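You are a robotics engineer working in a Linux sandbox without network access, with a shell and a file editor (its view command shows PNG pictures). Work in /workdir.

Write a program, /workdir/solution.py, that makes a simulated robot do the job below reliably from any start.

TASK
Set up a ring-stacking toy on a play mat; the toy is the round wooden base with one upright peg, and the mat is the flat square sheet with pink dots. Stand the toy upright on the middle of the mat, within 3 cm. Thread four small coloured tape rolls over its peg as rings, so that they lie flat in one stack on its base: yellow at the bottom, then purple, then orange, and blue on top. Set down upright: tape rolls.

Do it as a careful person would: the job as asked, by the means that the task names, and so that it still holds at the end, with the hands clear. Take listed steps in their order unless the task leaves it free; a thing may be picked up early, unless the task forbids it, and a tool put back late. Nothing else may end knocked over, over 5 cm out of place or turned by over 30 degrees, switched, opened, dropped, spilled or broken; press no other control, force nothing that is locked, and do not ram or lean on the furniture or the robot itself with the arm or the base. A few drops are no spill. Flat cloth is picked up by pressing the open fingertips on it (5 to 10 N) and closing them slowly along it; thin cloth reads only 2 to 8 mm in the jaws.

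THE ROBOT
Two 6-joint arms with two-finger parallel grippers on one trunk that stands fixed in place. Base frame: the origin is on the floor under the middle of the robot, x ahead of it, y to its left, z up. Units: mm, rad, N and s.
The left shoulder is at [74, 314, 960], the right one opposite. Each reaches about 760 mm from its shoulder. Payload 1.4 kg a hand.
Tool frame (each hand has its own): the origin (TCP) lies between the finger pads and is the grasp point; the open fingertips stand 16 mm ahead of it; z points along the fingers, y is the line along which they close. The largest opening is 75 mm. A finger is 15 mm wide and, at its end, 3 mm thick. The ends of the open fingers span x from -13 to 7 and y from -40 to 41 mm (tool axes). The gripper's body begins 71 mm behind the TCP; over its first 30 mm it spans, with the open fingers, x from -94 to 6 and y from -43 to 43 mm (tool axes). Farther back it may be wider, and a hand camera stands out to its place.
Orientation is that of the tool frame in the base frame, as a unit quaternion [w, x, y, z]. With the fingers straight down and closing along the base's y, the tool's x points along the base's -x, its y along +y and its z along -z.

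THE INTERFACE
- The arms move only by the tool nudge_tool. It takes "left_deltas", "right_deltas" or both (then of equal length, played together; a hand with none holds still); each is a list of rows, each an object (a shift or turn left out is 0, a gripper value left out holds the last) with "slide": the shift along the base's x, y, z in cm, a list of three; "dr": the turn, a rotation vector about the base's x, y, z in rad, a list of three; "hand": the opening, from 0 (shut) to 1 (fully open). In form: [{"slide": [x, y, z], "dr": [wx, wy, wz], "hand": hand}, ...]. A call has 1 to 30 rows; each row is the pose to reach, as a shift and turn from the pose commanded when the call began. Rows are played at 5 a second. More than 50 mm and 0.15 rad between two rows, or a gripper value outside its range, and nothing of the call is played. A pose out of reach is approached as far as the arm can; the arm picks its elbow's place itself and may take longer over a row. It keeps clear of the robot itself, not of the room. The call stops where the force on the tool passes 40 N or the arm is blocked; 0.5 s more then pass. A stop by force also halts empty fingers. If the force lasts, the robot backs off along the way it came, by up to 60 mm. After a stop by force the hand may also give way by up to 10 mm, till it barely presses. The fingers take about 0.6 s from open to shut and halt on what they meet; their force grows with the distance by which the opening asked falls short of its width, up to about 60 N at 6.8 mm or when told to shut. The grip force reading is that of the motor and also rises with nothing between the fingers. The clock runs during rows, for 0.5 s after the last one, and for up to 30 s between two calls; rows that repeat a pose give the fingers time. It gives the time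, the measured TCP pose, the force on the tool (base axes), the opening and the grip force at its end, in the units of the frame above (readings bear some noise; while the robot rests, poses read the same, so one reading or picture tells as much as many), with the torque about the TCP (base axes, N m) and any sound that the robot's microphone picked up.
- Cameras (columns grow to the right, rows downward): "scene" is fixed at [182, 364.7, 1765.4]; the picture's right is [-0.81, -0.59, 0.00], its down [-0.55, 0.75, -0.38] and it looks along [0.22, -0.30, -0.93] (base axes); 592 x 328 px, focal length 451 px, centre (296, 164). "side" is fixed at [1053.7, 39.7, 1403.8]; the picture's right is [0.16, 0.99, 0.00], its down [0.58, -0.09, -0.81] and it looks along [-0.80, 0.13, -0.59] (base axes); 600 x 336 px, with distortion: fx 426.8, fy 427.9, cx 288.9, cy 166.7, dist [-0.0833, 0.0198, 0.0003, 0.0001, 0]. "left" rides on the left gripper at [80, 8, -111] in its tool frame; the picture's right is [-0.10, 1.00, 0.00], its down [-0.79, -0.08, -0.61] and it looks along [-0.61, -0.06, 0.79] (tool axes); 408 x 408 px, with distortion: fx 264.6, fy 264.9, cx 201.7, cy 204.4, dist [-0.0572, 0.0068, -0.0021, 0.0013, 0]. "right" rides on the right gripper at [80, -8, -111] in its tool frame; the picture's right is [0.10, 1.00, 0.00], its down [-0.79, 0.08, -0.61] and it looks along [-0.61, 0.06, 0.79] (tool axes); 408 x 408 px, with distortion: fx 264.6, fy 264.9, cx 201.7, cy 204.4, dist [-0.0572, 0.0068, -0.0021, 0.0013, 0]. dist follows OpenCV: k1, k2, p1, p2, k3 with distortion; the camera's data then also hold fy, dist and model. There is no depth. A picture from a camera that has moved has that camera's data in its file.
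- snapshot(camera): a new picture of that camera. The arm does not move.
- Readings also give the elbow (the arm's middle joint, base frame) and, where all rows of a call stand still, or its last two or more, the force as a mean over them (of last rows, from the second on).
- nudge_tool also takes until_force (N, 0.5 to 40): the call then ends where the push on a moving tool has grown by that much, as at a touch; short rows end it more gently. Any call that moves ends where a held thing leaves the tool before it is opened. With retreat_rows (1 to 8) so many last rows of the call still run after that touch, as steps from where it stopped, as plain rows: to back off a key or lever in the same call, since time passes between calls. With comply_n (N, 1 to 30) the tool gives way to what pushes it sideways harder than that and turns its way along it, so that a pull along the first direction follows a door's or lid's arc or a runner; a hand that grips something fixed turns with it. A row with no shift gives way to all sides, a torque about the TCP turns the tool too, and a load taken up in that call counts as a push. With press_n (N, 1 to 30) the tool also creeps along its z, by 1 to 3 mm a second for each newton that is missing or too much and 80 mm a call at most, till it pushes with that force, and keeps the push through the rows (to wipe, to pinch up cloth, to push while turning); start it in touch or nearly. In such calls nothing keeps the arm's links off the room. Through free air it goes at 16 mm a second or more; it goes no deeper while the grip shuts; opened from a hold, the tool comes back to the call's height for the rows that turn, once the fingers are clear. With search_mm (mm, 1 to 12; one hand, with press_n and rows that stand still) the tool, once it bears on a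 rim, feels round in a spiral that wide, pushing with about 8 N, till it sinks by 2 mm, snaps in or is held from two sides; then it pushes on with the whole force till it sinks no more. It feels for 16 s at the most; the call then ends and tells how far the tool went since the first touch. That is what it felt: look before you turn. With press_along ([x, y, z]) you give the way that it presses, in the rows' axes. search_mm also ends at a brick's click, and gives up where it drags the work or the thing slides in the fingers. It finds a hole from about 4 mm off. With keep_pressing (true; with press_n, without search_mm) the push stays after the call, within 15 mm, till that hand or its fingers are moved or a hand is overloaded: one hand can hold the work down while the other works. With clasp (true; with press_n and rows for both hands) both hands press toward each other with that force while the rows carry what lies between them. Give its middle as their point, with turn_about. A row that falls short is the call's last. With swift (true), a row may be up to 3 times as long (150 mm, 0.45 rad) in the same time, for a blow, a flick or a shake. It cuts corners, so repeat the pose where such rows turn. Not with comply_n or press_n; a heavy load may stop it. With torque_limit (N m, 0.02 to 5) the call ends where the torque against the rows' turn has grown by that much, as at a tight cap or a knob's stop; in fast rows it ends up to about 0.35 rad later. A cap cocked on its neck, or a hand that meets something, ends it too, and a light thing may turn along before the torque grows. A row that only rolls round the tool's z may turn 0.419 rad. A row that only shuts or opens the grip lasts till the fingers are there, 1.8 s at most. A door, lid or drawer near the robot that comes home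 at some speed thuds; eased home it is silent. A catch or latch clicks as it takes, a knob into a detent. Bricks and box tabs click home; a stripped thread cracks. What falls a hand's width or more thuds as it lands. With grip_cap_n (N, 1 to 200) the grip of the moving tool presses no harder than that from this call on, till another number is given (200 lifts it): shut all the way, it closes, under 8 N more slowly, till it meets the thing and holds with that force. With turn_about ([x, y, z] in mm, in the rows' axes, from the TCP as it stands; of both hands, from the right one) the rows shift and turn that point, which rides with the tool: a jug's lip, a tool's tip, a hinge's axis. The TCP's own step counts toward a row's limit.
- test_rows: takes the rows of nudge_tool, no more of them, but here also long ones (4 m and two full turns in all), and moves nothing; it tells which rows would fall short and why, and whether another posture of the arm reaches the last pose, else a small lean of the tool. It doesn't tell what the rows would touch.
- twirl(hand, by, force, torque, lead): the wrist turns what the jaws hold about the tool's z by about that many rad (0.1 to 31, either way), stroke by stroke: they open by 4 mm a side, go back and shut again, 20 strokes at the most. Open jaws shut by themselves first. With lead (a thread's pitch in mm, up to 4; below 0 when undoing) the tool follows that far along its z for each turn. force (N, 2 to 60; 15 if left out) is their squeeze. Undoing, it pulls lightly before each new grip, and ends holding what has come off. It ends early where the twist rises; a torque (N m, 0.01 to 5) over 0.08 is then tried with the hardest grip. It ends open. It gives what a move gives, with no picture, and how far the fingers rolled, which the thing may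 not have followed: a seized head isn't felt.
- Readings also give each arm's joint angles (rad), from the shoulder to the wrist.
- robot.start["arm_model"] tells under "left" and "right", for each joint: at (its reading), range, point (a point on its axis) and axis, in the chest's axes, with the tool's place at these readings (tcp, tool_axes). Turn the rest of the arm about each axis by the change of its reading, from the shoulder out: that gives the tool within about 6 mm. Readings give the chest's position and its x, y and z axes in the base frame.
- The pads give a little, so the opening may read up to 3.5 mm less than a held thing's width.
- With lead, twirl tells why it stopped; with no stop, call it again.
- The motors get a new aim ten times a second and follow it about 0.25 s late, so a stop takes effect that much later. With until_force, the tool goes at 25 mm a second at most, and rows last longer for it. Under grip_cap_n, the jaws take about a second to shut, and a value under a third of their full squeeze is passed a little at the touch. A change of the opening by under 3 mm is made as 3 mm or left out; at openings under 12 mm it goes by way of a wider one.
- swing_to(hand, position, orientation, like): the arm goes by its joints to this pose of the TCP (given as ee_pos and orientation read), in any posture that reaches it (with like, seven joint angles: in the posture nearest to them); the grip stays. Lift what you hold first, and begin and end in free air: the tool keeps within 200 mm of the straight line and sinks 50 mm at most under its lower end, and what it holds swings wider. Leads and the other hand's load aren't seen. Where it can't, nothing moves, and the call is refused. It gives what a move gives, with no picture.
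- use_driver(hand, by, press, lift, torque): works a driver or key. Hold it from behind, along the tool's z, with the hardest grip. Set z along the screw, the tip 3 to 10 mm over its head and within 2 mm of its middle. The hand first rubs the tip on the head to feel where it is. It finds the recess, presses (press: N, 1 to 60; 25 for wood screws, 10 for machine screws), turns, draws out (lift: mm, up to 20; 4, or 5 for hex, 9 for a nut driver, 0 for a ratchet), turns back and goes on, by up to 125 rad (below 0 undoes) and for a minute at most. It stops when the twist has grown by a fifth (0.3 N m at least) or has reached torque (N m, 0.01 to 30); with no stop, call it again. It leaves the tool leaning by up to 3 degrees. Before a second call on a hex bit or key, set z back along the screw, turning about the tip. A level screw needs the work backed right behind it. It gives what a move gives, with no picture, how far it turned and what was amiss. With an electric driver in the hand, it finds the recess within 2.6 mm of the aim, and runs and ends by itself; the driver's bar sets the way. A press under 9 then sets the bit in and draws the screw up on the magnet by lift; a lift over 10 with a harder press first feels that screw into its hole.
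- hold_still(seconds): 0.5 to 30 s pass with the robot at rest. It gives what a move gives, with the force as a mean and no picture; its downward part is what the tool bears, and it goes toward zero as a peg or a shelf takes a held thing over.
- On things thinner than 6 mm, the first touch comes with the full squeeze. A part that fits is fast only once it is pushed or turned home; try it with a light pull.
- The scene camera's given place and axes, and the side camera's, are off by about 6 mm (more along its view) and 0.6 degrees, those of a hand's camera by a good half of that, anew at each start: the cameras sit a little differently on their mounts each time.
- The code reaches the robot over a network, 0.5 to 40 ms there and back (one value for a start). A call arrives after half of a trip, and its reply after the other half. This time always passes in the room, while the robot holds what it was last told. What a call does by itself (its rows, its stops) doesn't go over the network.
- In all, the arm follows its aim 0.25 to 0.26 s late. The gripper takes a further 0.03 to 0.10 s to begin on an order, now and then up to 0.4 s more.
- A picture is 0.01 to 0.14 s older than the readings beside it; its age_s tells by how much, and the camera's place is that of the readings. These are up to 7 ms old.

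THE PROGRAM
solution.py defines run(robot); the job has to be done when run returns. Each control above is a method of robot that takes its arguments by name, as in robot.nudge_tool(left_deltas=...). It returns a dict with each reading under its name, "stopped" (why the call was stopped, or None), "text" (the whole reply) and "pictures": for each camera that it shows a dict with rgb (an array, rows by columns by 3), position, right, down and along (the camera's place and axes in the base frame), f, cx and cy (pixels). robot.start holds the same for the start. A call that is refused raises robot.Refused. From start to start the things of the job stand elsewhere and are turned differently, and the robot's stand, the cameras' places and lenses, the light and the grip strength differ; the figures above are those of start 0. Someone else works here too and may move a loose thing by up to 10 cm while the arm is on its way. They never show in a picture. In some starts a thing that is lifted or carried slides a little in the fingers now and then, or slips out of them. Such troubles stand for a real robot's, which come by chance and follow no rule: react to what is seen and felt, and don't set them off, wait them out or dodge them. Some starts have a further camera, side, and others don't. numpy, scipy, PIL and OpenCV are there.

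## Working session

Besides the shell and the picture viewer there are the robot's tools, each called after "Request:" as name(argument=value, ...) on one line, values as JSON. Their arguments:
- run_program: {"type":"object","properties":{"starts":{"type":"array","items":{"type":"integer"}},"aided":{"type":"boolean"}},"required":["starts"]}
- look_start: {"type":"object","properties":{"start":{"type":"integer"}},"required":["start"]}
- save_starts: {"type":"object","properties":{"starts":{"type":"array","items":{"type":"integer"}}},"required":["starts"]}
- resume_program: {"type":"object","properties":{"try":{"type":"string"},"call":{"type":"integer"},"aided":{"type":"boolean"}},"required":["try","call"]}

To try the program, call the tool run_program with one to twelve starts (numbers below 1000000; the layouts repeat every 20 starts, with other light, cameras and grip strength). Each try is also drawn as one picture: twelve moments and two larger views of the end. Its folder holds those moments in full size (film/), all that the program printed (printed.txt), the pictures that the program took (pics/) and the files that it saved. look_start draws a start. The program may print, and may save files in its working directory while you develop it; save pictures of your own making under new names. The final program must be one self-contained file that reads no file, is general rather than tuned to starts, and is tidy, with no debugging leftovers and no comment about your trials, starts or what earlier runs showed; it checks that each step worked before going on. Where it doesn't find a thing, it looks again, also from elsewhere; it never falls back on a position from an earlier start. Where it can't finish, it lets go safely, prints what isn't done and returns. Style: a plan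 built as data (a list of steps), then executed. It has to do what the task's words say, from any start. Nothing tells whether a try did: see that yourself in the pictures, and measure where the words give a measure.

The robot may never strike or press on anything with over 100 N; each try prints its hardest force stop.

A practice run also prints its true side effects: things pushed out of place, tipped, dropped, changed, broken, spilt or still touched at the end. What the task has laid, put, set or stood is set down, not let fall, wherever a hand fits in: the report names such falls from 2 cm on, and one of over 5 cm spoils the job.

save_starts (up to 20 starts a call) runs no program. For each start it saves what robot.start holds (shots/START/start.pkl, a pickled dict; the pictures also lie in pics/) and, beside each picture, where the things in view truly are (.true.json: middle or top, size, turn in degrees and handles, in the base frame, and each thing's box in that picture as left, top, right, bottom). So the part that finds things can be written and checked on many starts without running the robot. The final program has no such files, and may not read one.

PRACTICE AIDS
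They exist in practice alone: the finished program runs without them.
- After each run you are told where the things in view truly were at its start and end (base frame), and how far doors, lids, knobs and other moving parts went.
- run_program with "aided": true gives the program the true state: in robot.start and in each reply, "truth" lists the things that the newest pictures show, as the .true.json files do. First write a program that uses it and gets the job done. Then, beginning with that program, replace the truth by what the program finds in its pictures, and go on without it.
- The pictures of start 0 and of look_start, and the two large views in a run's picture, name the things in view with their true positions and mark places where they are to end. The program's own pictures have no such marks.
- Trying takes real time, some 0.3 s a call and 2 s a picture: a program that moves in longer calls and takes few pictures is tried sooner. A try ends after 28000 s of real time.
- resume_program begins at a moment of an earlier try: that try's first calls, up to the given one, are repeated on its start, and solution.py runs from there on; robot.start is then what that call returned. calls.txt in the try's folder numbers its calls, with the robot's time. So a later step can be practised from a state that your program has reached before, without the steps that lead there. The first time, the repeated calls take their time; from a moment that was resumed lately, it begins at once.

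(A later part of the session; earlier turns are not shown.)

Request:
run_program(starts=[4,13,16,19,20,21,22,23,25,26,27,30], aided=true)

```text
start 4: the program ran to its end; ended at 235 s after 126 calls; force stops 0; side effects: none; picture: runs/008_start4/film.png
truly, at the start (base frame, mm): tape roll stand middle [514.0, 295.0, 802.0], turned -18.0 degrees; dotted paper sheet middle [505.0, 50.0, 750.0], its own corners [[424.0, 120.0, 750.0], [434.0, -31.0, 750.0], [586.0, -21.0, 750.0], [576.0, 131.0, 750.0]], 100% lying open; washi tape roll middle [413.0, 269.0, 757.0], turned 115.0 degrees; peg of the tape roll stand top [514.0, 295.0, 762.0], turned -18.0 degrees; washi tape roll middle [391.0, -39.0, 757.0], turned -91.0 degrees; washi tape roll middle [502.0, -182.0, 757.0], turned 47.0 degrees; washi tape roll middle [607.0, -93.0, 757.0], turned 134.0 degrees
truly, at the end (base frame, mm): tape roll stand middle [504.0, 51.0, 802.0], turned -45.0 degrees; dotted paper sheet middle [505.0, 50.0, 750.0], its own corners [[424.0, 120.0, 750.0], [435.0, -31.0, 750.0], [586.0, -21.0, 750.0], [576.0, 131.0, 750.0]], 100% lying open; washi tape roll middle [503.0, 51.0, 770.0], turned 88.0 degrees; peg of the tape roll stand top [504.0, 51.0, 762.0], turned -45.0 degrees; washi tape roll middle [504.0, 53.0, 785.0], turned -74.0 degrees; washi tape roll middle [505.0, 53.0, 800.0], turned 68.0 degrees; washi tape roll middle [505.0, 53.0, 815.0], turned 154.0 degrees
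truly, parts that move: brayer drum turns from 0 (shut) to 360 (open) degrees: -0 at the start, -0 to -0 on the way, -0 at the end; tweezer leg turns from 0 (shut) to 3 (open) degrees: -0 at the start, -0 to -0 on the way, -0 at the end; tape runner roller turns from 0 (shut) to 360 (open) degrees: -0 at the start, -0 to -0 on the way, -0 at the end; album ring half turns from 0 (shut) to 100 (open) degrees: 0 at the start, 0 to 0 on the way, 0 at the end
Done.
calls 126 clock 235.4 real 230

start 13: the program ran to its end; ended at 243 s after 128 calls; force stops 0; side effects: none; picture: runs/008_start13/film.png
truly, at the start (base frame, mm): tape roll stand middle [483.0, 320.0, 802.0], turned 20.0 degrees; dotted paper sheet middle [455.0, 100.0, 750.0], its own corners [[374.0, 170.0, 750.0], [384.0, 19.0, 750.0], [536.0, 29.0, 750.0], [526.0, 181.0, 750.0]], 100% lying open; washi tape roll middle [372.0, 330.0, 757.0], turned -11.0 degrees; peg of the tape roll stand top [483.0, 320.0, 762.0], turned 20.0 degrees; washi tape roll middle [342.0, -23.0, 757.0], turned 62.0 degrees; washi tape roll middle [508.0, -160.0, 757.0], turned 93.0 degrees; washi tape roll middle [527.0, -72.0, 757.0], turned 47.0 degrees; journal pen middle [612.0, -79.0, 756.0], turned 2.0 degrees; pen cap middle [616.0, -136.0, 756.0], turned 2.0 degrees
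truly, at the end (base frame, mm): tape roll stand middle [458.0, 104.0, 802.0], turned -11.0 degrees; dotted paper sheet middle [455.0, 100.0, 750.0], its own corners [[374.0, 171.0, 750.0], [384.0, 19.0, 750.0], [536.0, 29.0, 750.0], [526.0, 181.0, 750.0]], 100% lying open; washi tape roll middle [458.0, 102.0, 769.0], turned -114.0 degrees; peg of the tape roll stand top [458.0, 104.0, 762.0], turned -11.0 degrees; washi tape roll middle [455.0, 106.0, 784.0], turned 86.0 degrees; washi tape roll middle [458.0, 103.0, 799.0], turned 121.0 degrees; washi tape roll middle [457.0, 103.0, 814.0], turned 66.0 degrees
truly, parts that move: brayer drum turns from 0 (shut) to 360 (open) degrees: -0 at the start, -0 to -0 on the way, -0 at the end; tweezer leg turns from 0 (shut) to 3 (open) degrees: -0 at the start, -0 to -0 on the way, -0 at the end; tape runner roller turns from 0 (shut) to 360 (open) degrees: -0 at the start, -0 to -0 on the way, -0 at the end; album ring half turns from 0 (shut) to 100 (open) degrees: 0 at the start, 0 to 0 on the way, 0 at the end
Done.
calls 128 clock 242.6 real 236

start 16: the program ran to its end; ended at 246 s after 133 calls; force stops 0; side effects: none; picture: runs/008_start16/film.png
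truly, at the start (base frame, mm): tape roll stand middle [439.0, 138.0, 802.0], turned 101.0 degrees; dotted paper sheet middle [405.0, 0.0, 750.0], its own corners [[324.0, 70.0, 750.0], [334.0, -81.0, 750.0], [486.0, -71.0, 750.0], [476.0, 81.0, 750.0]], 100% lying open; washi tape roll middle [279.0, 60.0, 757.0], turned -73.0 degrees; peg of the tape roll stand top [439.0, 138.0, 762.0], turned 101.0 degrees; washi tape roll middle [302.0, -184.0, 757.0], turned 26.0 degrees; washi tape roll middle [402.0, -341.0, 757.0], turned -50.0 degrees; washi tape roll middle [438.0, -202.0, 757.0], turned 2.0 degrees; journal pen middle [562.0, -179.0, 756.0], turned 2.0 degrees; pen cap middle [566.0, -236.0, 756.0], turned 2.0 degrees; tweezer leg middle [626.0, -67.0, 754.0], turned to -0.0 degrees (shut 0.0, open 3.0); tweezers middle [634.0, -72.0, 750.0], turned -47.0 degrees; album ring middle [626.0, -268.0, 752.0], turned -90.0 degrees; tape runner middle [628.0, 328.0, 761.0], turned -93.0 degrees; album ring half middle [627.0, -298.0, 752.0], turned to 0.0 degrees (shut 0.0, open 100.0); brayer drum middle [575.0, 85.0, 763.0], turned to -0.0 degrees (shut 0.0, open 360.0)
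truly, at the end (base frame, mm): tape roll stand middle [405.0, 3.0, 802.0], turned 82.0 degrees; dotted paper sheet middle [405.0, 0.0, 750.0], its own corners [[324.0, 70.0, 750.0], [334.0, -81.0, 750.0], [486.0, -71.0, 750.0], [476.0, 81.0, 750.0]], 100% lying open; washi tape roll middle [405.0, 7.0, 769.0], turned -113.0 degrees; peg of the tape roll stand top [405.0, 3.0, 762.0], turned 82.0 degrees; washi tape roll middle [404.0, 5.0, 784.0], turned 48.0 degrees; washi tape roll middle [406.0, 6.0, 799.0], turned -2.0 degrees; washi tape roll middle [406.0, 6.0, 814.0], turned 30.0 degrees; journal card middle [585.0, -440.0, 750.0], turned -88.0 degrees; journal card middle [592.0, -537.0, 750.0], turned -102.0 degrees
truly, parts that move: tweezer leg turns from 0 (shut) to 3 (open) degrees: -0 at the start, -0 to -0 on the way, -0 at the end; album ring half turns from 0 (shut) to 100 (open) degrees: 0 at the start, 0 to 0 on the way, 0 at the end; brayer drum turns from 0 (shut) to 360 (open) degrees: -0 at the start, -0 to -0 on the way, -0 at the end; tape runner roller turns from 0 (shut) to 360 (open) degrees: -0 at the start, -0 to -0 on the way, -0 at the end
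Done.
calls 133 clock 246.0 real 241

start 19: the program ran to its end; ended at 240 s after 133 calls; force stops 0; side effects: none; picture: runs/008_start19/film.png
truly, at the start (base frame, mm): tape roll stand middle [410.0, 320.0, 802.0], turned 117.0 degrees; dotted paper sheet middle [405.0, 50.0, 750.0], its own corners [[324.0, 120.0, 750.0], [334.0, -31.0, 750.0], [486.0, -21.0, 750.0], [476.0, 131.0, 750.0]], 100% lying open; washi tape roll middle [387.0, 179.0, 757.0], turned 13.0 degrees; peg of the tape roll stand top [410.0, 320.0, 762.0], turned 117.0 degrees; washi tape roll middle [385.0, -99.0, 757.0], turned -92.0 degrees; washi tape roll middle [405.0, -254.0, 757.0], turned 174.0 degrees; washi tape roll middle [456.0, -119.0, 757.0], turned 178.0 degrees; brayer roller middle [575.0, 205.0, 758.0], turned -90.0 degrees; brayer drum middle [575.0, 135.0, 763.0], turned to -0.0 degrees (shut 0.0, open 360.0); journal pen middle [562.0, -129.0, 756.0], turned 2.0 degrees; pen cap middle [566.0, -186.0, 756.0], turned 2.0 degrees; tape runner middle [628.0, 378.0, 761.0], turned -93.0 degrees; double-sided tape roll middle [688.0, 228.0, 756.0], turned -90.0 degrees; washi tape strip middle [674.0, 126.0, 750.0], its own corners [[667.0, 158.0, 750.0], [666.0, 96.0, 750.0], [681.0, 95.0, 750.0], [682.0, 157.0, 750.0]], 100% lying open; tweezer leg middle [626.0, -17.0, 754.0], turned to -0.0 degrees (shut 0.0, open 3.0)
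truly, at the end (base frame, mm): tape roll stand middle [405.0, 52.0, 802.0], turned 79.0 degrees; dotted paper sheet middle [405.0, 50.0, 750.0], its own corners [[323.0, 120.0, 750.0], [334.0, -31.0, 750.0], [486.0, -20.0, 750.0], [475.0, 131.0, 750.0]], 100% lying open; washi tape roll middle [405.0, 53.0, 770.0], turned 68.0 degrees; peg of the tape roll stand top [405.0, 52.0, 762.0], turned 79.0 degrees; washi tape roll middle [405.0, 56.0, 785.0], turned -76.0 degrees; washi tape roll middle [406.0, 53.0, 800.0], turned -145.0 degrees; washi tape roll middle [405.0, 52.0, 815.0], turned -160.0 degrees; journal card middle [592.0, -487.0, 750.0], turned -102.0 degrees; journal card middle [585.0, -390.0, 750.0], turned -88.0 degrees; lace strip middle [588.0, -575.0, 751.0], its own corners [[535.0, -552.0, 750.0], [532.0, -573.0, 750.0], [641.0, -597.0, 750.0], [644.0, -575.0, 750.0]], 100% lying open
truly, parts that move: brayer drum turns from 0 (shut) to 360 (open) degrees: -0 at the start, -0 to -0 on the way, -0 at the end; tweezer leg turns from 0 (shut) to 3 (open) degrees: -0 at the start, -0 to -0 on the way, -0 at the end; tape runner roller turns from 0 (shut) to 360 (open) degrees: -0 at the start, -0 to -0 on the way, -0 at the end; album ring half turns from 0 (shut) to 100 (open) degrees: 0 at the start, 0 to 0 on the way, 0 at the end
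Done.
calls 133 clock 239.9 real 241

start 20: the program ran to its end; ended at 244 s after 133 calls; force stops 0; side effects: none; picture: runs/008_start20/film.png
truly, at the start (base frame, mm): tape roll stand middle [508.0, 368.0, 802.0], turned -64.0 degrees; dotted paper sheet middle [455.0, 50.0, 750.0], its own corners [[374.0, 120.0, 750.0], [384.0, -31.0, 750.0], [536.0, -21.0, 750.0], [526.0, 131.0, 750.0]], 100% lying open; washi tape roll middle [402.0, 298.0, 757.0], turned 172.0 degrees; peg of the tape roll stand top [508.0, 368.0, 762.0], turned -64.0 degrees; washi tape roll middle [360.0, -70.0, 757.0], turned 108.0 degrees; washi tape roll middle [443.0, -154.0, 757.0], turned -76.0 degrees; washi tape roll middle [500.0, -60.0, 757.0], turned 100.0 degrees; journal pen middle [612.0, -129.0, 756.0], turned 2.0 degrees; pen cap middle [616.0, -186.0, 756.0], turned 2.0 degrees
truly, at the end (base frame, mm): tape roll stand middle [453.0, 54.0, 802.0], turned -105.0 degrees; dotted paper sheet middle [455.0, 50.0, 750.0], its own corners [[374.0, 121.0, 750.0], [384.0, -31.0, 750.0], [536.0, -20.0, 750.0], [525.0, 131.0, 750.0]], 100% lying open; washi tape roll middle [455.0, 55.0, 770.0], turned -129.0 degrees; peg of the tape roll stand top [453.0, 54.0, 762.0], turned -105.0 degrees; washi tape roll middle [453.0, 56.0, 785.0], turned 124.0 degrees; washi tape roll middle [452.0, 55.0, 800.0], turned -54.0 degrees; washi tape roll middle [453.0, 54.0, 815.0], turned 115.0 degrees
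truly, parts that move: brayer drum turns from 0 (shut) to 360 (open) degrees: -0 at the start, -0 to -0 on the way, -0 at the end; tweezer leg turns from 0 (shut) to 3 (open) degrees: -0 at the start, -0 to -0 on the way, -0 at the end; tape runner roller turns from 0 (shut) to 360 (open) degrees: -0 at the start, -0 to -0 on the way, -0 at the end; album cover turns from 0 (shut) to 186 (open) degrees: -0 at the start, -0 to -0 on the way, -0 at the end; album ring half turns from 0 (shut) to 100 (open) degrees: 0 at the start, 0 to 0 on the way, 0 at the end
Done.
calls 133 clock 244.1 real 241

start 21: the program ran to its end; ended at 250 s after 134 calls; force stops 0; side effects: none; picture: runs/008_start21/film.png
truly, at the start (base frame, mm): tape roll stand middle [597.0, 181.0, 802.0], turned -113.0 degrees; dotted paper sheet middle [428.0, -3.0, 750.0], its own corners [[420.0, 104.0, 750.0], [321.0, -11.0, 750.0], [435.0, -111.0, 750.0], [535.0, 4.0, 750.0]], 100% lying open; washi tape roll middle [514.0, 248.0, 757.0], turned 81.0 degrees; peg of the tape roll stand top [597.0, 181.0, 762.0], turned -113.0 degrees; washi tape roll middle [310.0, -71.0, 757.0], turned -113.0 degrees; washi tape roll middle [277.0, -216.0, 757.0], turned -111.0 degrees; washi tape roll middle [475.0, -124.0, 757.0], turned -30.0 degrees; journal pen middle [412.0, -241.0, 756.0], turned -43.0 degrees; pen cap middle [375.0, -284.0, 756.0], turned -43.0 degrees; album ring middle [394.0, -349.0, 752.0], turned -135.0 degrees; tweezer leg middle [537.0, -207.0, 754.0], turned to -0.0 degrees (shut 0.0, open 3.0); album ring half middle [374.0, -371.0, 752.0], turned to 0.0 degrees (shut 0.0, open 100.0); leaf-shaped ink pad lid middle [516.0, -300.0, 763.0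], turned -162.0 degrees; leaf-shaped ink pad middle [516.0, -300.0, 757.0], turned -162.0 degrees; brayer drum middle [608.0, -64.0, 763.0], turned to -0.0 degrees (shut 0.0, open 360.0); metal charm middle [539.0, -279.0, 752.0], turned -139.0 degrees
truly, at the end (base frame, mm): tape roll stand middle [429.0, -1.0, 802.0], turned -142.0 degrees; dotted paper sheet middle [429.0, -5.0, 750.0], its own corners [[422.0, 102.0, 750.0], [322.0, -13.0, 750.0], [437.0, -113.0, 750.0], [537.0, 2.0, 750.0]], 100% lying open; washi tape roll middle [429.0, 1.0, 770.0], turned 44.0 degrees; peg of the tape roll stand top [429.0, -1.0, 762.0], turned -142.0 degrees; washi tape roll middle [431.0, 0.0, 785.0], turned -98.0 degrees; washi tape roll middle [430.0, -3.0, 800.0], turned -80.0 degrees; washi tape roll middle [429.0, 0.0, 815.0], turned -9.0 degrees; jar lid middle [371.0, -583.0, 834.0], turned -135.0 degrees; journal card middle [244.0, -442.0, 750.0], turned -133.0 degrees; square ink pad lid middle [322.0, -506.0, 762.0], turned -127.0 degrees; wooden stamp middle [269.0, -566.0, 761.0], turned -121.0 degrees; journal card middle [180.0, -515.0, 750.0], turned -147.0 degrees; square ink pad middle [322.0, -506.0, 756.0], turned -127.0 degrees; bead jar middle [371.0, -583.0, 794.0], turned -135.0 degrees; lace strip middle [116.0, -574.0, 751.0], its own corners [[94.0, -521.0, 750.0], [77.0, -534.0, 750.0], [138.0, -628.0, 750.0], [155.0, -614.0, 750.0]], 100% lying open; album ring half middle [374.0, -371.0, 752.0], turned to 0.0 degrees (shut 0.0, open 100.0)
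truly, parts that move: tweezer leg turns from 0 (shut) to 3 (open) degrees: -0 at the start, -0 to -0 on the way, -0 at the end; album ring half turns from 0 (shut) to 100 (open) degrees: 0 at the start, 0 to 0 on the way, 0 at the end; brayer drum turns from 0 (shut) to 360 (open) degrees: -0 at the start, -0 to -0 on the way, -0 at the end; tape runner roller turns from 0 (shut) to 360 (open) degrees: -0 at the start, -0 to -0 on the way, -0 at the end
Done.
calls 134 clock 249.8 real 251

start 22: the program ran to its end; ended at 267 s after 145 calls; force stops 0; side effects: none; picture: runs/008_start22/film.png
truly, at the start (base frame, mm): tape roll stand middle [520.0, 324.0, 802.0], turned -113.0 degrees; dotted paper sheet middle [505.0, 50.0, 750.0], its own corners [[424.0, 120.0, 750.0], [434.0, -31.0, 750.0], [586.0, -21.0, 750.0], [576.0, 131.0, 750.0]], 100% lying open; washi tape roll middle [490.0, 164.0, 757.0], turned -48.0 degrees; peg of the tape roll stand top [520.0, 324.0, 762.0], turned -113.0 degrees; washi tape roll middle [455.0, -153.0, 757.0], turned 91.0 degrees; washi tape roll middle [530.0, -287.0, 757.0], turned -4.0 degrees; washi tape roll middle [565.0, -92.0, 757.0], turned 110.0 degrees
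truly, at the end (base frame, mm): tape roll stand middle [509.0, 48.0, 802.0], turned -123.0 degrees; dotted paper sheet middle [506.0, 50.0, 750.0], its own corners [[425.0, 120.0, 750.0], [435.0, -31.0, 750.0], [586.0, -21.0, 750.0], [576.0, 130.0, 750.0]], 100% lying open; washi tape roll middle [507.0, 48.0, 770.0], turned -60.0 degrees; peg of the tape roll stand top [509.0, 48.0, 762.0], turned -123.0 degrees; washi tape roll middle [509.0, 50.0, 785.0], turned 110.0 degrees; washi tape roll middle [511.0, 51.0, 800.0], turned 34.0 degrees; washi tape roll middle [509.0, 50.0, 815.0], turned 126.0 degrees
truly, parts that move: brayer drum turns from 0 (shut) to 360 (open) degrees: -0 at the start, -0 to -0 on the way, -0 at the end; tweezer leg turns from 0 (shut) to 3 (open) degrees: -0 at the start, -0 to -0 on the way, -0 at the end; tape runner roller turns from 0 (shut) to 360 (open) degrees: -0 at the start, -0 to -0 on the way, -0 at the end; album ring half turns from 0 (shut) to 100 (open) degrees: 0 at the start, 0 to 0 on the way, 0 at the end
Trouble with 'stand the toy on the middle of the mat': the left arm fell short (stopped in row 8 (left hand): the held thing left the tool; the commanded pose is now the measured one).
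Done.
calls 145 clock 267.3 real 262

start 23: the program ran to its end; ended at 241 s after 124 calls; force stops 0; side effects: none; picture: runs/008_start23/film.png
truly, at the start (base frame, mm): tape roll stand middle [406.0, 288.0, 802.0], turned 143.0 degrees; dotted paper sheet middle [405.0, 50.0, 750.0], its own corners [[324.0, 121.0, 750.0], [334.0, -31.0, 750.0], [486.0, -21.0, 750.0], [476.0, 131.0, 750.0]], 100% lying open; washi tape roll middle [348.0, 169.0, 757.0], turned -46.0 degrees; peg of the tape roll stand top [406.0, 288.0, 762.0], turned 143.0 degrees; washi tape roll middle [392.0, -177.0, 757.0], turned 159.0 degrees; washi tape roll middle [432.0, -286.0, 757.0], turned 164.0 degrees; washi tape roll middle [464.0, -115.0, 757.0], turned -141.0 degrees; journal pen middle [562.0, -129.0, 756.0], turned 2.0 degrees; pen cap middle [566.0, -186.0, 756.0], turned 2.0 degrees
truly, at the end (base frame, mm): tape roll stand middle [401.0, 55.0, 802.0], turned 108.0 degrees; dotted paper sheet middle [401.0, 54.0, 750.0], its own corners [[319.0, 124.0, 750.0], [331.0, -27.0, 750.0], [482.0, -16.0, 750.0], [471.0, 135.0, 750.0]], 100% lying open; washi tape roll middle [399.0, 54.0, 769.0], turned -12.0 degrees; peg of the tape roll stand top [401.0, 55.0, 762.0], turned 108.0 degrees; washi tape roll middle [399.0, 58.0, 784.0], turned 177.0 degrees; washi tape roll middle [398.0, 53.0, 799.0], turned -150.0 degrees; washi tape roll middle [398.0, 53.0, 814.0], turned -118.0 degrees; journal card middle [592.0, -487.0, 750.0], turned -102.0 degrees; journal card middle [585.0, -390.0, 750.0], turned -88.0 degrees; lace strip middle [588.0, -575.0, 751.0], its own corners [[535.0, -551.0, 750.0], [532.0, -573.0, 750.0], [641.0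, -597.0, 750.0], [644.0, -575.0, 750.0]], 100% lying open
truly, parts that move: brayer drum turns from 0 (shut) to 360 (open) degrees: -0 at the start, -0 to -0 on the way, -0 at the end; tweezer leg turns from 0 (shut) to 3 (open) degrees: -0 at the start, -0 to -0 on the way, -0 at the end; tape runner roller turns from 0 (shut) to 360 (open) degrees: -0 at the start, -0 to -0 on the way, -0 at the end; album ring half turns from 0 (shut) to 100 (open) degrees: 0 at the start, 0 to 0 on the way, 0 at the end
Done.
calls 124 clock 241.2 real 233

start 25: the program ran to its end; ended at 247 s after 133 calls; force stops 0; side effects: none; picture: runs/008_start25/film.png
truly, at the start (base frame, mm): tape roll stand middle [424.0, 392.0, 802.0], turned -149.0 degrees; dotted paper sheet middle [455.0, 100.0, 750.0], its own corners [[374.0, 171.0, 750.0], [384.0, 19.0, 750.0], [536.0, 29.0, 750.0], [526.0, 181.0, 750.0]], 100% lying open; washi tape roll middle [374.0, 283.0, 757.0], turned -153.0 degrees; peg of the tape roll stand top [424.0, 392.0, 762.0], turned -149.0 degrees; washi tape roll middle [369.0, -65.0, 757.0], turned 25.0 degrees; washi tape roll middle [474.0, -234.0, 757.0], turned 162.0 degrees; washi tape roll middle [558.0, -44.0, 757.0], turned -20.0 degrees; brayer roller middle [625.0, 255.0, 758.0], turned -90.0 degrees; brayer drum middle [625.0, 185.0, 763.0], turned to -0.0 degrees (shut 0.0, open 360.0); journal pen middle [612.0, -79.0, 756.0], turned 2.0 degrees; pen cap middle [616.0, -136.0, 756.0], turned 2.0 degrees
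truly, at the end (base frame, mm): tape roll stand middle [457.0, 99.0, 802.0], turned 170.0 degrees; dotted paper sheet middle [455.0, 100.0, 750.0], its own corners [[374.0, 171.0, 750.0], [385.0, 19.0, 750.0], [536.0, 30.0, 750.0], [525.0, 182.0, 750.0]], 100% lying open; washi tape roll middle [460.0, 99.0, 770.0], turned -116.0 degrees; peg of the tape roll stand top [457.0, 99.0, 762.0], turned 170.0 degrees; washi tape roll middle [459.0, 101.0, 785.0], turned 50.0 degrees; washi tape roll middle [458.0, 101.0, 800.0], turned -159.0 degrees; washi tape roll middle [457.0, 100.0, 815.0], turned -1.0 degrees
truly, parts that move: brayer drum turns from 0 (shut) to 360 (open) degrees: -0 at the start, -0 to -0 on the way, -0 at the end; tweezer leg turns from 0 (shut) to 3 (open) degrees: -0 at the start, -0 to -0 on the way, -0 at the end; tape runner roller turns from 0 (shut) to 360 (open) degrees: -0 at the start, -0 to -0 on the way, -0 at the end; album ring half turns from 0 (shut) to 100 (open) degrees: 0 at the start, 0 to 0 on the way, 0 at the end
Done.
calls 133 clock 246.5 real 238

start 26: the program ran to its end; ended at 248 s after 134 calls; force stops 0; side effects: none; picture: runs/008_start26/film.png
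truly, at the start (base frame, mm): tape roll stand middle [462.0, 321.0, 802.0], turned -32.0 degrees; dotted paper sheet middle [455.0, 50.0, 750.0], its own corners [[374.0, 120.0, 750.0], [384.0, -31.0, 750.0], [536.0, -21.0, 750.0], [526.0, 131.0, 750.0]], 100% lying open; washi tape roll middle [358.0, 186.0, 757.0], turned 128.0 degrees; peg of the tape roll stand top [462.0, 321.0, 762.0], turned -32.0 degrees; washi tape roll middle [391.0, -117.0, 757.0], turned -12.0 degrees; washi tape roll middle [445.0, -310.0, 757.0], turned -123.0 degrees; washi tape roll middle [519.0, -120.0, 757.0], turned 102.0 degrees; journal pen middle [612.0, -129.0, 756.0], turned 2.0 degrees
truly, at the end (base frame, mm): tape roll stand middle [455.0, 52.0, 802.0], turned -69.0 degrees; dotted paper sheet middle [455.0, 50.0, 750.0], its own corners [[374.0, 121.0, 750.0], [384.0, -31.0, 750.0], [536.0, -21.0, 750.0], [526.0, 131.0, 750.0]], 100% lying open; washi tape roll middle [456.0, 53.0, 769.0], turned -174.0 degrees; peg of the tape roll stand top [455.0, 52.0, 762.0], turned -69.0 degrees; washi tape roll middle [456.0, 53.0, 784.0], turned 2.0 degrees; washi tape roll middle [453.0, 52.0, 799.0], turned -78.0 degrees; washi tape roll middle [454.0, 51.0, 814.0], turned 123.0 degrees
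truly, parts that move: brayer drum turns from 0 (shut) to 360 (open) degrees: -0 at the start, -0 to -0 on the way, -0 at the end; tweezer leg turns from 0 (shut) to 3 (open) degrees: -0 at the start, -0 to -0 on the way, -0 at the end; tape runner roller turns from 0 (shut) to 360 (open) degrees: -0 at the start, -0 to -0 on the way, -0 at the end; album ring half turns from 0 (shut) to 100 (open) degrees: 0 at the start, 0 to 0 on the way, 0 at the end
Done.
calls 134 clock 247.5 real 243

start 27: the program ran to its end; ended at 242 s after 132 calls; force stops 0; side effects: none; picture: runs/008_start27/film.png
truly, at the start (base frame, mm): tape roll stand middle [559.0, 212.0, 802.0], turned -66.0 degrees; dotted paper sheet middle [505.0, 50.0, 750.0], its own corners [[424.0, 120.0, 750.0], [434.0, -31.0, 750.0], [586.0, -21.0, 750.0], [576.0, 131.0, 750.0]], 100% lying open; washi tape roll middle [423.0, 159.0, 757.0], turned -102.0 degrees; peg of the tape roll stand top [559.0, 212.0, 762.0], turned -66.0 degrees; washi tape roll middle [436.0, -153.0, 757.0], turned 94.0 degrees; washi tape roll middle [557.0, -280.0, 757.0], turned -99.0 degrees; washi tape roll middle [600.0, -132.0, 757.0], turned -95.0 degrees; journal pen middle [662.0, -129.0, 756.0], turned 2.0 degrees; pen cap middle [666.0, -186.0, 756.0], turned 2.0 degrees
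truly, at the end (base frame, mm): tape roll stand middle [505.0, 50.0, 802.0], turned -85.0 degrees; dotted paper sheet middle [505.0, 50.0, 750.0], its own corners [[425.0, 121.0, 750.0], [435.0, -30.0, 750.0], [586.0, -20.0, 750.0], [576.0, 131.0, 750.0]], 100% lying open; washi tape roll middle [503.0, 50.0, 770.0], turned -110.0 degrees; peg of the tape roll stand top [505.0, 50.0, 762.0], turned -85.0 degrees; washi tape roll middle [506.0, 50.0, 785.0], turned 116.0 degrees; washi tape roll middle [506.0, 50.0, 800.0], turned -62.0 degrees; washi tape roll middle [506.0, 51.0, 815.0], turned -75.0 degrees
truly, parts that move: brayer drum turns from 0 (shut) to 360 (open) degrees: -0 at the start, -0 to -0 on the way, -0 at the end; tweezer leg turns from 0 (shut) to 3 (open) degrees: -0 at the start, -0 to -0 on the way, -0 at the end; tape runner roller turns from 0 (shut) to 360 (open) degrees: -0 at the start, -0 to -0 on the way, -0 at the end; album ring half turns from 0 (shut) to 100 (open) degrees: 0 at the start, 0 to 0 on the way, 0 at the end
Done.
calls 132 clock 241.8 real 233

start 30: the program ran to its end; ended at 240 s after 138 calls; force stops 0; side effects: none; picture: runs/008_start30/film.png
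truly, at the start (base frame, mm): tape roll stand middle [506.0, -56.0, 802.0], turned -50.0 degrees; dotted paper sheet middle [357.0, -286.0, 750.0], its own corners [[350.0, -179.0, 750.0], [250.0, -294.0, 750.0], [365.0, -394.0, 750.0], [464.0, -279.0, 750.0]], 100% lying open; washi tape roll middle [390.0, -102.0, 757.0], turned -78.0 degrees; peg of the tape roll stand top [506.0, -56.0, 762.0], turned -50.0 degrees; washi tape roll middle [202.0, -446.0, 757.0], turned -76.0 degrees; washi tape roll middle [151.0, -566.0, 757.0], turned -117.0 degrees; washi tape roll middle [257.0, -525.0, 757.0], turned -160.0 degrees; journal pen middle [342.0, -524.0, 756.0], turned -43.0 degrees; pen cap middle [304.0, -567.0, 756.0], turned -43.0 degrees; tweezer leg middle [466.0, -489.0, 754.0], turned to -0.0 degrees (shut 0.0, open 3.0); tweezers middle [468.0, -499.0, 750.0], turned -91.0 degrees; brayer drum middle [537.0, -346.0, 763.0], turned to -0.0 degrees (shut 0.0, open 360.0); album ring middle [324.0, -632.0, 752.0], turned -135.0 degrees; leaf-shaped ink pad lid middle [445.0, -583.0, 763.0], turned -162.0 degrees; leaf-shaped ink pad middle [445.0, -583.0, 757.0], turned -162.0 degrees; metal charm middle [468.0, -561.0, 752.0], turned -139.0 degrees
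truly, at the end (base frame, mm): tape roll stand middle [356.0, -285.0, 802.0], turned -76.0 degrees; dotted paper sheet middle [357.0, -287.0, 750.0], its own corners [[349.0, -179.0, 750.0], [250.0, -294.0, 750.0], [364.0, -394.0, 750.0], [464.0, -279.0, 750.0]], 100% lying open; washi tape roll middle [358.0, -287.0, 770.0], turned -96.0 degrees; peg of the tape roll stand top [356.0, -285.0, 762.0], turned -76.0 degrees; washi tape roll middle [358.0, -284.0, 785.0], turned -25.0 degrees; washi tape roll middle [358.0, -285.0, 800.0], turned -29.0 degrees; washi tape roll middle [357.0, -284.0, 815.0], turned -94.0 degrees; pen cap middle [304.0, -567.0, 756.0], turned -43.0 degrees; journal pen middle [342.0, -524.0, 756.0], turned -43.0 degrees; album ring middle [324.0, -632.0, 752.0], turned -135.0 degrees; album ring half middle [304.0, -653.0, 752.0], turned to 0.0 degrees (shut 0.0, open 100.0); leaf-shaped ink pad lid middle [445.0, -583.0, 763.0], turned -162.0 degrees; tweezer leg middle [466.0, -489.0, 754.0], turned to -0.0 degrees (shut 0.0, open 3.0); leaf-shaped ink pad middle [445.0, -583.0, 757.0], turned -162.0 degrees; tweezers middle [468.0, -499.0, 750.0], turned -91.0 degrees; metal charm middle [468.0, -561.0, 752.0], turned -139.0 degrees
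truly, parts that move: tweezer leg turns from 0 (shut) to 3 (open) degrees: -0 at the start, -0 to -0 on the way, -0 at the end; brayer drum turns from 0 (shut) to 360 (open) degrees: -0 at the start, -0 to -0 on the way, -0 at the end; tape runner roller turns from 0 (shut) to 360 (open) degrees: -0 at the start, -0 to -0 on the way, -0 at the end; album ring half turns from 0 (shut) to 100 (open) degrees: 0 at the start, 0 to 0 on the way, 0 at the end
Trouble with 'thread the purple roll over the peg': the toy is not where it was.
Done.
calls 138 clock 240.4 real 243
```

```bash
cd /workdir && ls && wc -l src/*.py && cat runs/008_start30/out.txt | tail -60
```

```text
an1.py
an2.py
an3.py
an4.py
build.sh
caldata.pkl
col.py
crop.py
devlib.py
dots.py
dv.py
exp1.py
exp2.py
exp3.py
kin.py
lay.py
mont.py
mv.py
pics
runs
sheet.py
shots
solution.py
src
start0
summ.py
t_cache.py
t_cal.py
t_cal2a.py
t_cal2b.py
t_cand.py
t_dim.py
t_dist.py
t_fine.py
t_fit.py
t_fk.py
t_like.py
t_new.py
t_park.py
t_plan.py
t_plate.py
t_pol.py
t_pol2.py
t_rad.py
t_refit.py
t_scale.py
t_seen.py
t_shift.py
t_show.py
t_tip.py
t_tip2.py
t_vant.py
v
  123 src/a_head.py
  354 src/b_vision.py
  228 src/c_arm.py
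  108 src/d_rig.py
  145 src/e_plan.py
  508 src/f_job.py
   63 src/z_dev.py
 1529 total
  travel 93 t=173 r [ 122.2 -567.1  894.5] [-72.2 -10. ] err [ 1.  -0.5 -0.4] [0.1 0.2] F [2.8, -3.2, 0.2]
    fit 94 orange [ 124.7 -570.8  739.7] d [  2.5  -3.6 -14.2] lean 0.2 m 0.16 tool [-28.3   0.5 144.1] true [  98. -577.  757.] tilt 0 err [26.7  6.3 -9.8]
    fit 94 orange [  91.6 -576.8  755.4] d [-0.6  0.4  4.9] lean 0.1 m 0.85 tool [-21.2 -32.9 129.4] true [  98. -577.  757.] tilt 0 err [-6.4  0.3  5.9]
    fit 94 blue [ 248.  -523.6  753.1] d [-1.  -0.2 -0.7] lean 0.0 m 0.93 tool [-19.3 132.3 132.1] true [ 257. -525.  757.] tilt 0 err [-9.   1.4  3.6]
grasp orange right 0.16 [-10.  -83.5   4.3]
  travel 95 t=176 r [  91.7 -577.5  821.5] [-83.5 -10. ] err [ 0.3  1.5 -0.3] [-0.2 -0.2] F [1.1, -0.2, 2.3]
    fit 96 orange [  91.8 -575.1  755.3] d [ 0.2  1.6 -0.1] lean 0.0 m 0.88 tool [-8.9 -0.  58.1] true [  98. -577.  757.] tilt 0 err [-6.2  1.9  5.8]
  glide 97 t=178 r [  91.8 -575.9  776.4] [-83.5 -10. ] err [-0.4  0.4  0.3] [ 0.2 -0.1] F [-0.4, 0.3, 1.9]
    fit 98 orange [  92.5 -574.4  754.9] d [ 0.8  0.8 -0.4] lean 0.1 m 0.92 tool [-1.   1.4 14.6] true [  98. -577.  757.] tilt 0 err [-5.5  2.7  5.4]
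  grip 99 43.2 16.9
  glide 100 t=182 r [  90.8 -574.6  792.6] [-83.  -10.2] err [ 0.5 -3.   1.2] [0.1 0.6] F [-0.6, -0.6, -1.3]
    fit 101 orange [  90.7 -577.7  773.9] d [-0.4  0.2 -0.4] lean 1.7 m 0.96 tool [-1.9 -0.2 12.5] true [  97. -579.  776.] tilt 1 err [-6.2  1.5  5.4]
  travel 103 t=190 r [ 346.4 -278.6  894.5] [  4.3 -10. ] err [-0.1  2.3  0.5] [-0.2 -0.3] F [-2.7, -0.8, 0.3]
    fit 104 orange [ 345.6 -276.5  875.3] d [-0.3  0.1  0.2] lean 0.5 m 0.96 tool [-1.7 -0.1 12.2] true [ 355. -283.  882.] tilt 1 err [-9.3  6.5  0.8]
    fit 104 toy [ 346.1 -278.5  751.8] d [-0.2  0.1 -0.5] lean 0.0 m 0.97 tool [-24.1  -3.6 133.7] true [ 356. -285.  802.] tilt 0 err [-9.8  6.5  1.8]
  glide 105 t=191 r [ 346.6 -278.3  895.9] [  4.3 -10. ] err [ 0.4 -0.4 -0.7] [0.5 0.3] F [4.8, -0.5, 0.0]
    fit 106 orange [ 346.2 -279.3  875.6] d [-0.2 -0.   0.3] lean 0.8 m 0.96 tool [-1.4 -0.1 12. ] true [ 356. -285.  881.] tilt 1 err [-9.8  5.8  2.1]
    fit 106 toy [ 346.8 -278.8  752.4] d [ 0.7 -0.4  0.7] lean 0.0 m 0.97 tool [-22.8   0.3 133.3] true [ 356. -285.  802.] tilt 0 err [-9.2  6.2  2.4]
  glide 107 t=192 r [ 347.5 -278.6  878.3] [  4.3 -10. ] err [ 0.1 -0.5  0.2] [-0.3  0.2] F [1.0, 0.3, 2.2]
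  glide 108 t=194 r [ 347.5 -278.6  850.3] [  4.3 -10. ] err [-0.2 -0.3 -0.1] [0.1 0.1] F [3.3, 0.0, 1.1]
  glide 109 t=197 r [ 347.5 -278.6  822.3] [  4.3 -10. ] err [-0.2  1.  -0.2] [ 0.2 -0.2] F [0.6, 0.5, 1.9]
  glide 110 t=198 r [ 347.5 -278.6  813.3] [  4.3 -10. ] err [ 0.2 -0.1  0.3] [-0.1 -0.4] F [1.4, 0.2, 1.6]
  release 111
  glide 112 t=202 r [ 347.3 -278.6  894.5] [  4.  -10.3] err [ 1.5 -1.1  1.2] [0.2 0.4] F [0.3, 0.0, -2.2]
  travel 113 t=202 r [ 346.8 -278.8  894.5] [  4.3 -10. ] err [1.1 0.3 1.5] [0.1 0.5] F [4.4, 0.6, 0.6]
    mat 114 True [ 349.2 -279.8  750.8] [-0.  -0.  -0.2  1.7 -2.6 -0.5] [1.3 1.2 2.6]
    fit 114 toy [ 346.5 -278.6  752.2] d [-0.3  0.2 -0.2] lean 0.1 m 0.96 tool [-21.5   0.2 134.8] true [ 356. -285.  802.] tilt 0 err [-9.4  6.4  2.2]
    fit 114 orange [ 348.4 -278.5  794.5] d [1.9 0.2 0.2] lean 0.2 m 0.87 tool [-16.4   0.2  92.9] true [ 358. -285.  800.] tilt 0 err [-9.6  6.5  2. ]
grasp blue right 0.14 [ 10.  -84.4  -7.2]
  travel 115 t=209 r [ 245.7 -499.3  894.8] [-84.4  10. ] err [ 0.2 -1.1  0.6] [-0.2  0.2] F [2.0, -2.3, 0.6]
    fit 116 blue [ 251.1 -522.9  753.9] d [3.  0.7 0.8] lean 0.0 m 0.95 tool [  1.9   3.4 136. ] true [ 257. -525.  757.] tilt 0 err [-5.9  2.1  4.4]
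grasp blue right 0.12 [  0.  -72.4  -7.2]
  travel 117 t=212 r [ 250.8 -521.9  818.9] [-72.4   0. ] err [-2.1  1.9 -1.5] [ 0.1 -0.4] F [-1.4, 2.0, 2.0]
    fit 118 blue [ 249.9 -521.6  753. ] d [-1.1  1.2 -0.9] lean 0.0 m 0.95 tool [-1.9  0.8 57.1] true [ 257. -525.  757.] tilt 0 err [-7.1  3.4  3.5]
  glide 119 t=214 r [ 249.6 -520.7  773. ] [-72.4   0. ] err [-0.8  0.5 -0.1] [ 0.1 -0.3] F [0.0, -0.4, 1.6]
    fit 120 blue [ 250.2 -520.2  752.2] d [ 0.3  1.4 -0.7] lean 0.1 m 0.95 tool [-0.2  1.3 13.5] true [ 257. -525.  757.] tilt 0 err [-6.7  4.8  2.7]
  grip 121 43.2 16.5
  glide 122 t=218 r [ 247.1 -517.7  788.4] [-72.3  -0.4] err [0.1 0.7 0.5] [0.2 0.1] F [0.8, 0.4, -2.8]
    fit 123 blue [ 247.9 -519.9  770.7] d [-0.3  0.6 -0.2] lean 0.1 m 0.93 tool [-2.7 -0.1 10.8] true [ 255. -524.  776.] tilt 0 err [-7.1  4.1  2.2]
  travel 124 t=224 r [ 346.5 -278.6  894.8] [-7.2  0. ] err [ 3.3 -2.  -1.8] [-0.   0.2] F [0.3, 0.3, 1.3]
    fit 125 blue [ 352.5 -281.   874.6] d [ 0.1  0.  -0.1] lean 0.9 m 0.87 tool [-2.8 -0.  10.9] true [ 361. -288.  881.] tilt 1 err [-8.6  7.1  1.1]
    fit 125 toy [ 348.2 -277.6  751.2] d [ 1.7  1.  -1.1] lean 0.0 m 0.96 tool [  2.2   2.5 134.3] true [ 356. -285.  802.] tilt 0 err [-7.8  7.4  1.2]
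  glide 126 t=224 r [ 345.4 -277.3  893.9] [-7.2  0. ] err [-2.5 -0.7 -0.2] [-0.2 -0.5] F [5.4, -0.4, 0.0]
    fit 127 blue [ 345.3 -278.5  875.6] d [-0.1 -0.   0.1] lean 0.4 m 0.87 tool [-2.7 -0.1 10.8] true [ 354. -285.  882.] tilt 0 err [-8.7  6.6  1.1]
    fit 127 toy [ 348.7 -277.6  753. ] d [0.5 0.1 1.9] lean 0.0 m 0.97 tool [ -7.    1.5 133.3] true [ 356. -285.  802.] tilt 0 err [-7.3  7.4  3. ]
  glide 128 t=226 r [ 346.  -277.2  887.6] [-7.2  0. ] err [-0.1  0.9 -1.1] [-0.2  0.1] F [-0.9, -2.2, 1.4]
    fit 129 blue [ 348.4 -276.9  868.7] d [-0. -0. -0.] lean 0.5 m 0.87 tool [-2.7 -0.1 10.8] true [ 357. -284.  875.] tilt 1 err [-8.7  7.2  1.2]
    fit 129 toy [ 348.6 -277.   753.7] d [-0.1  0.6  0.7] lean 0.0 m 0.97 tool [ -2.9  -0.6 125.8] true [ 356. -285.  802.] tilt 0 err [-7.4  8.   3.7]
  glide 130 t=227 r [ 345.9 -276.6  878.3] [-7.2  0. ] err [-0.8 -0.7 -1.3] [ 0.1 -0.4] F [2.4, 0.2, 1.1]
  glide 131 t=229 r [ 345.9 -276.6  857.8] [-7.2  0. ] err [-0.3  1.2  0.2] [-0.2  0.2] F [-0.4, -0.5, 2.1]
  glide 132 t=230 r [ 345.9 -276.6  837.3] [-7.2  0. ] err [0.1 0.2 0.4] [0.1 0. ] F [-0.5, -0.7, 1.5]
  glide 133 t=232 r [ 345.9 -276.6  828.3] [-7.2  0. ] err [-0.9 -0.5  0.5] [-0.2  0.1] F [0.0, -0.4, 1.8]
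  release 134
  glide 135 t=235 r [ 344.2 -277.3  894.8] [-7.4 -0.2] err [ 1.9 -0.2  2. ] [0.2 0.2] F [2.4, 0.1, -1.8]
  travel 136 t=236 r [ 348.6 -277.   894.8] [-7.2  0. ] err [ 0.6  0.4 -1.4] [-0.   0.2] F [-4.6, -0.7, 0.7]
    mat 137 True [ 349.1 -279.8  750.8] [-0.  -0.  -0.1  1.7 -2.6 -0.5] [1.3 1.2 2.6]
    fit 137 toy [ 348.5 -277.9  753.1] d [-0.1 -0.9 -0.7] lean 0.0 m 0.97 tool [  0.6  -0.9 133.4] true [ 356. -285.  802.] tilt 0 err [-7.5  7.1  3.1]
    fit 137 blue [ 348.1 -277.   809.7] d [-0.4  0.9 -0.3] lean 0.2 m 0.90 tool [ 0.9 -0.3 76.7] true [ 357. -284.  815.] tilt 0 err [-8.8  7.   2.2]
  travel 138 t=240 r [ 234.1 -479.4 1010.8] [-45.8   0. ] err [-1.1  0.1  1.9] [0.4 0.2] F [-0.5, -0.4, -3.3]
!! Done.
```

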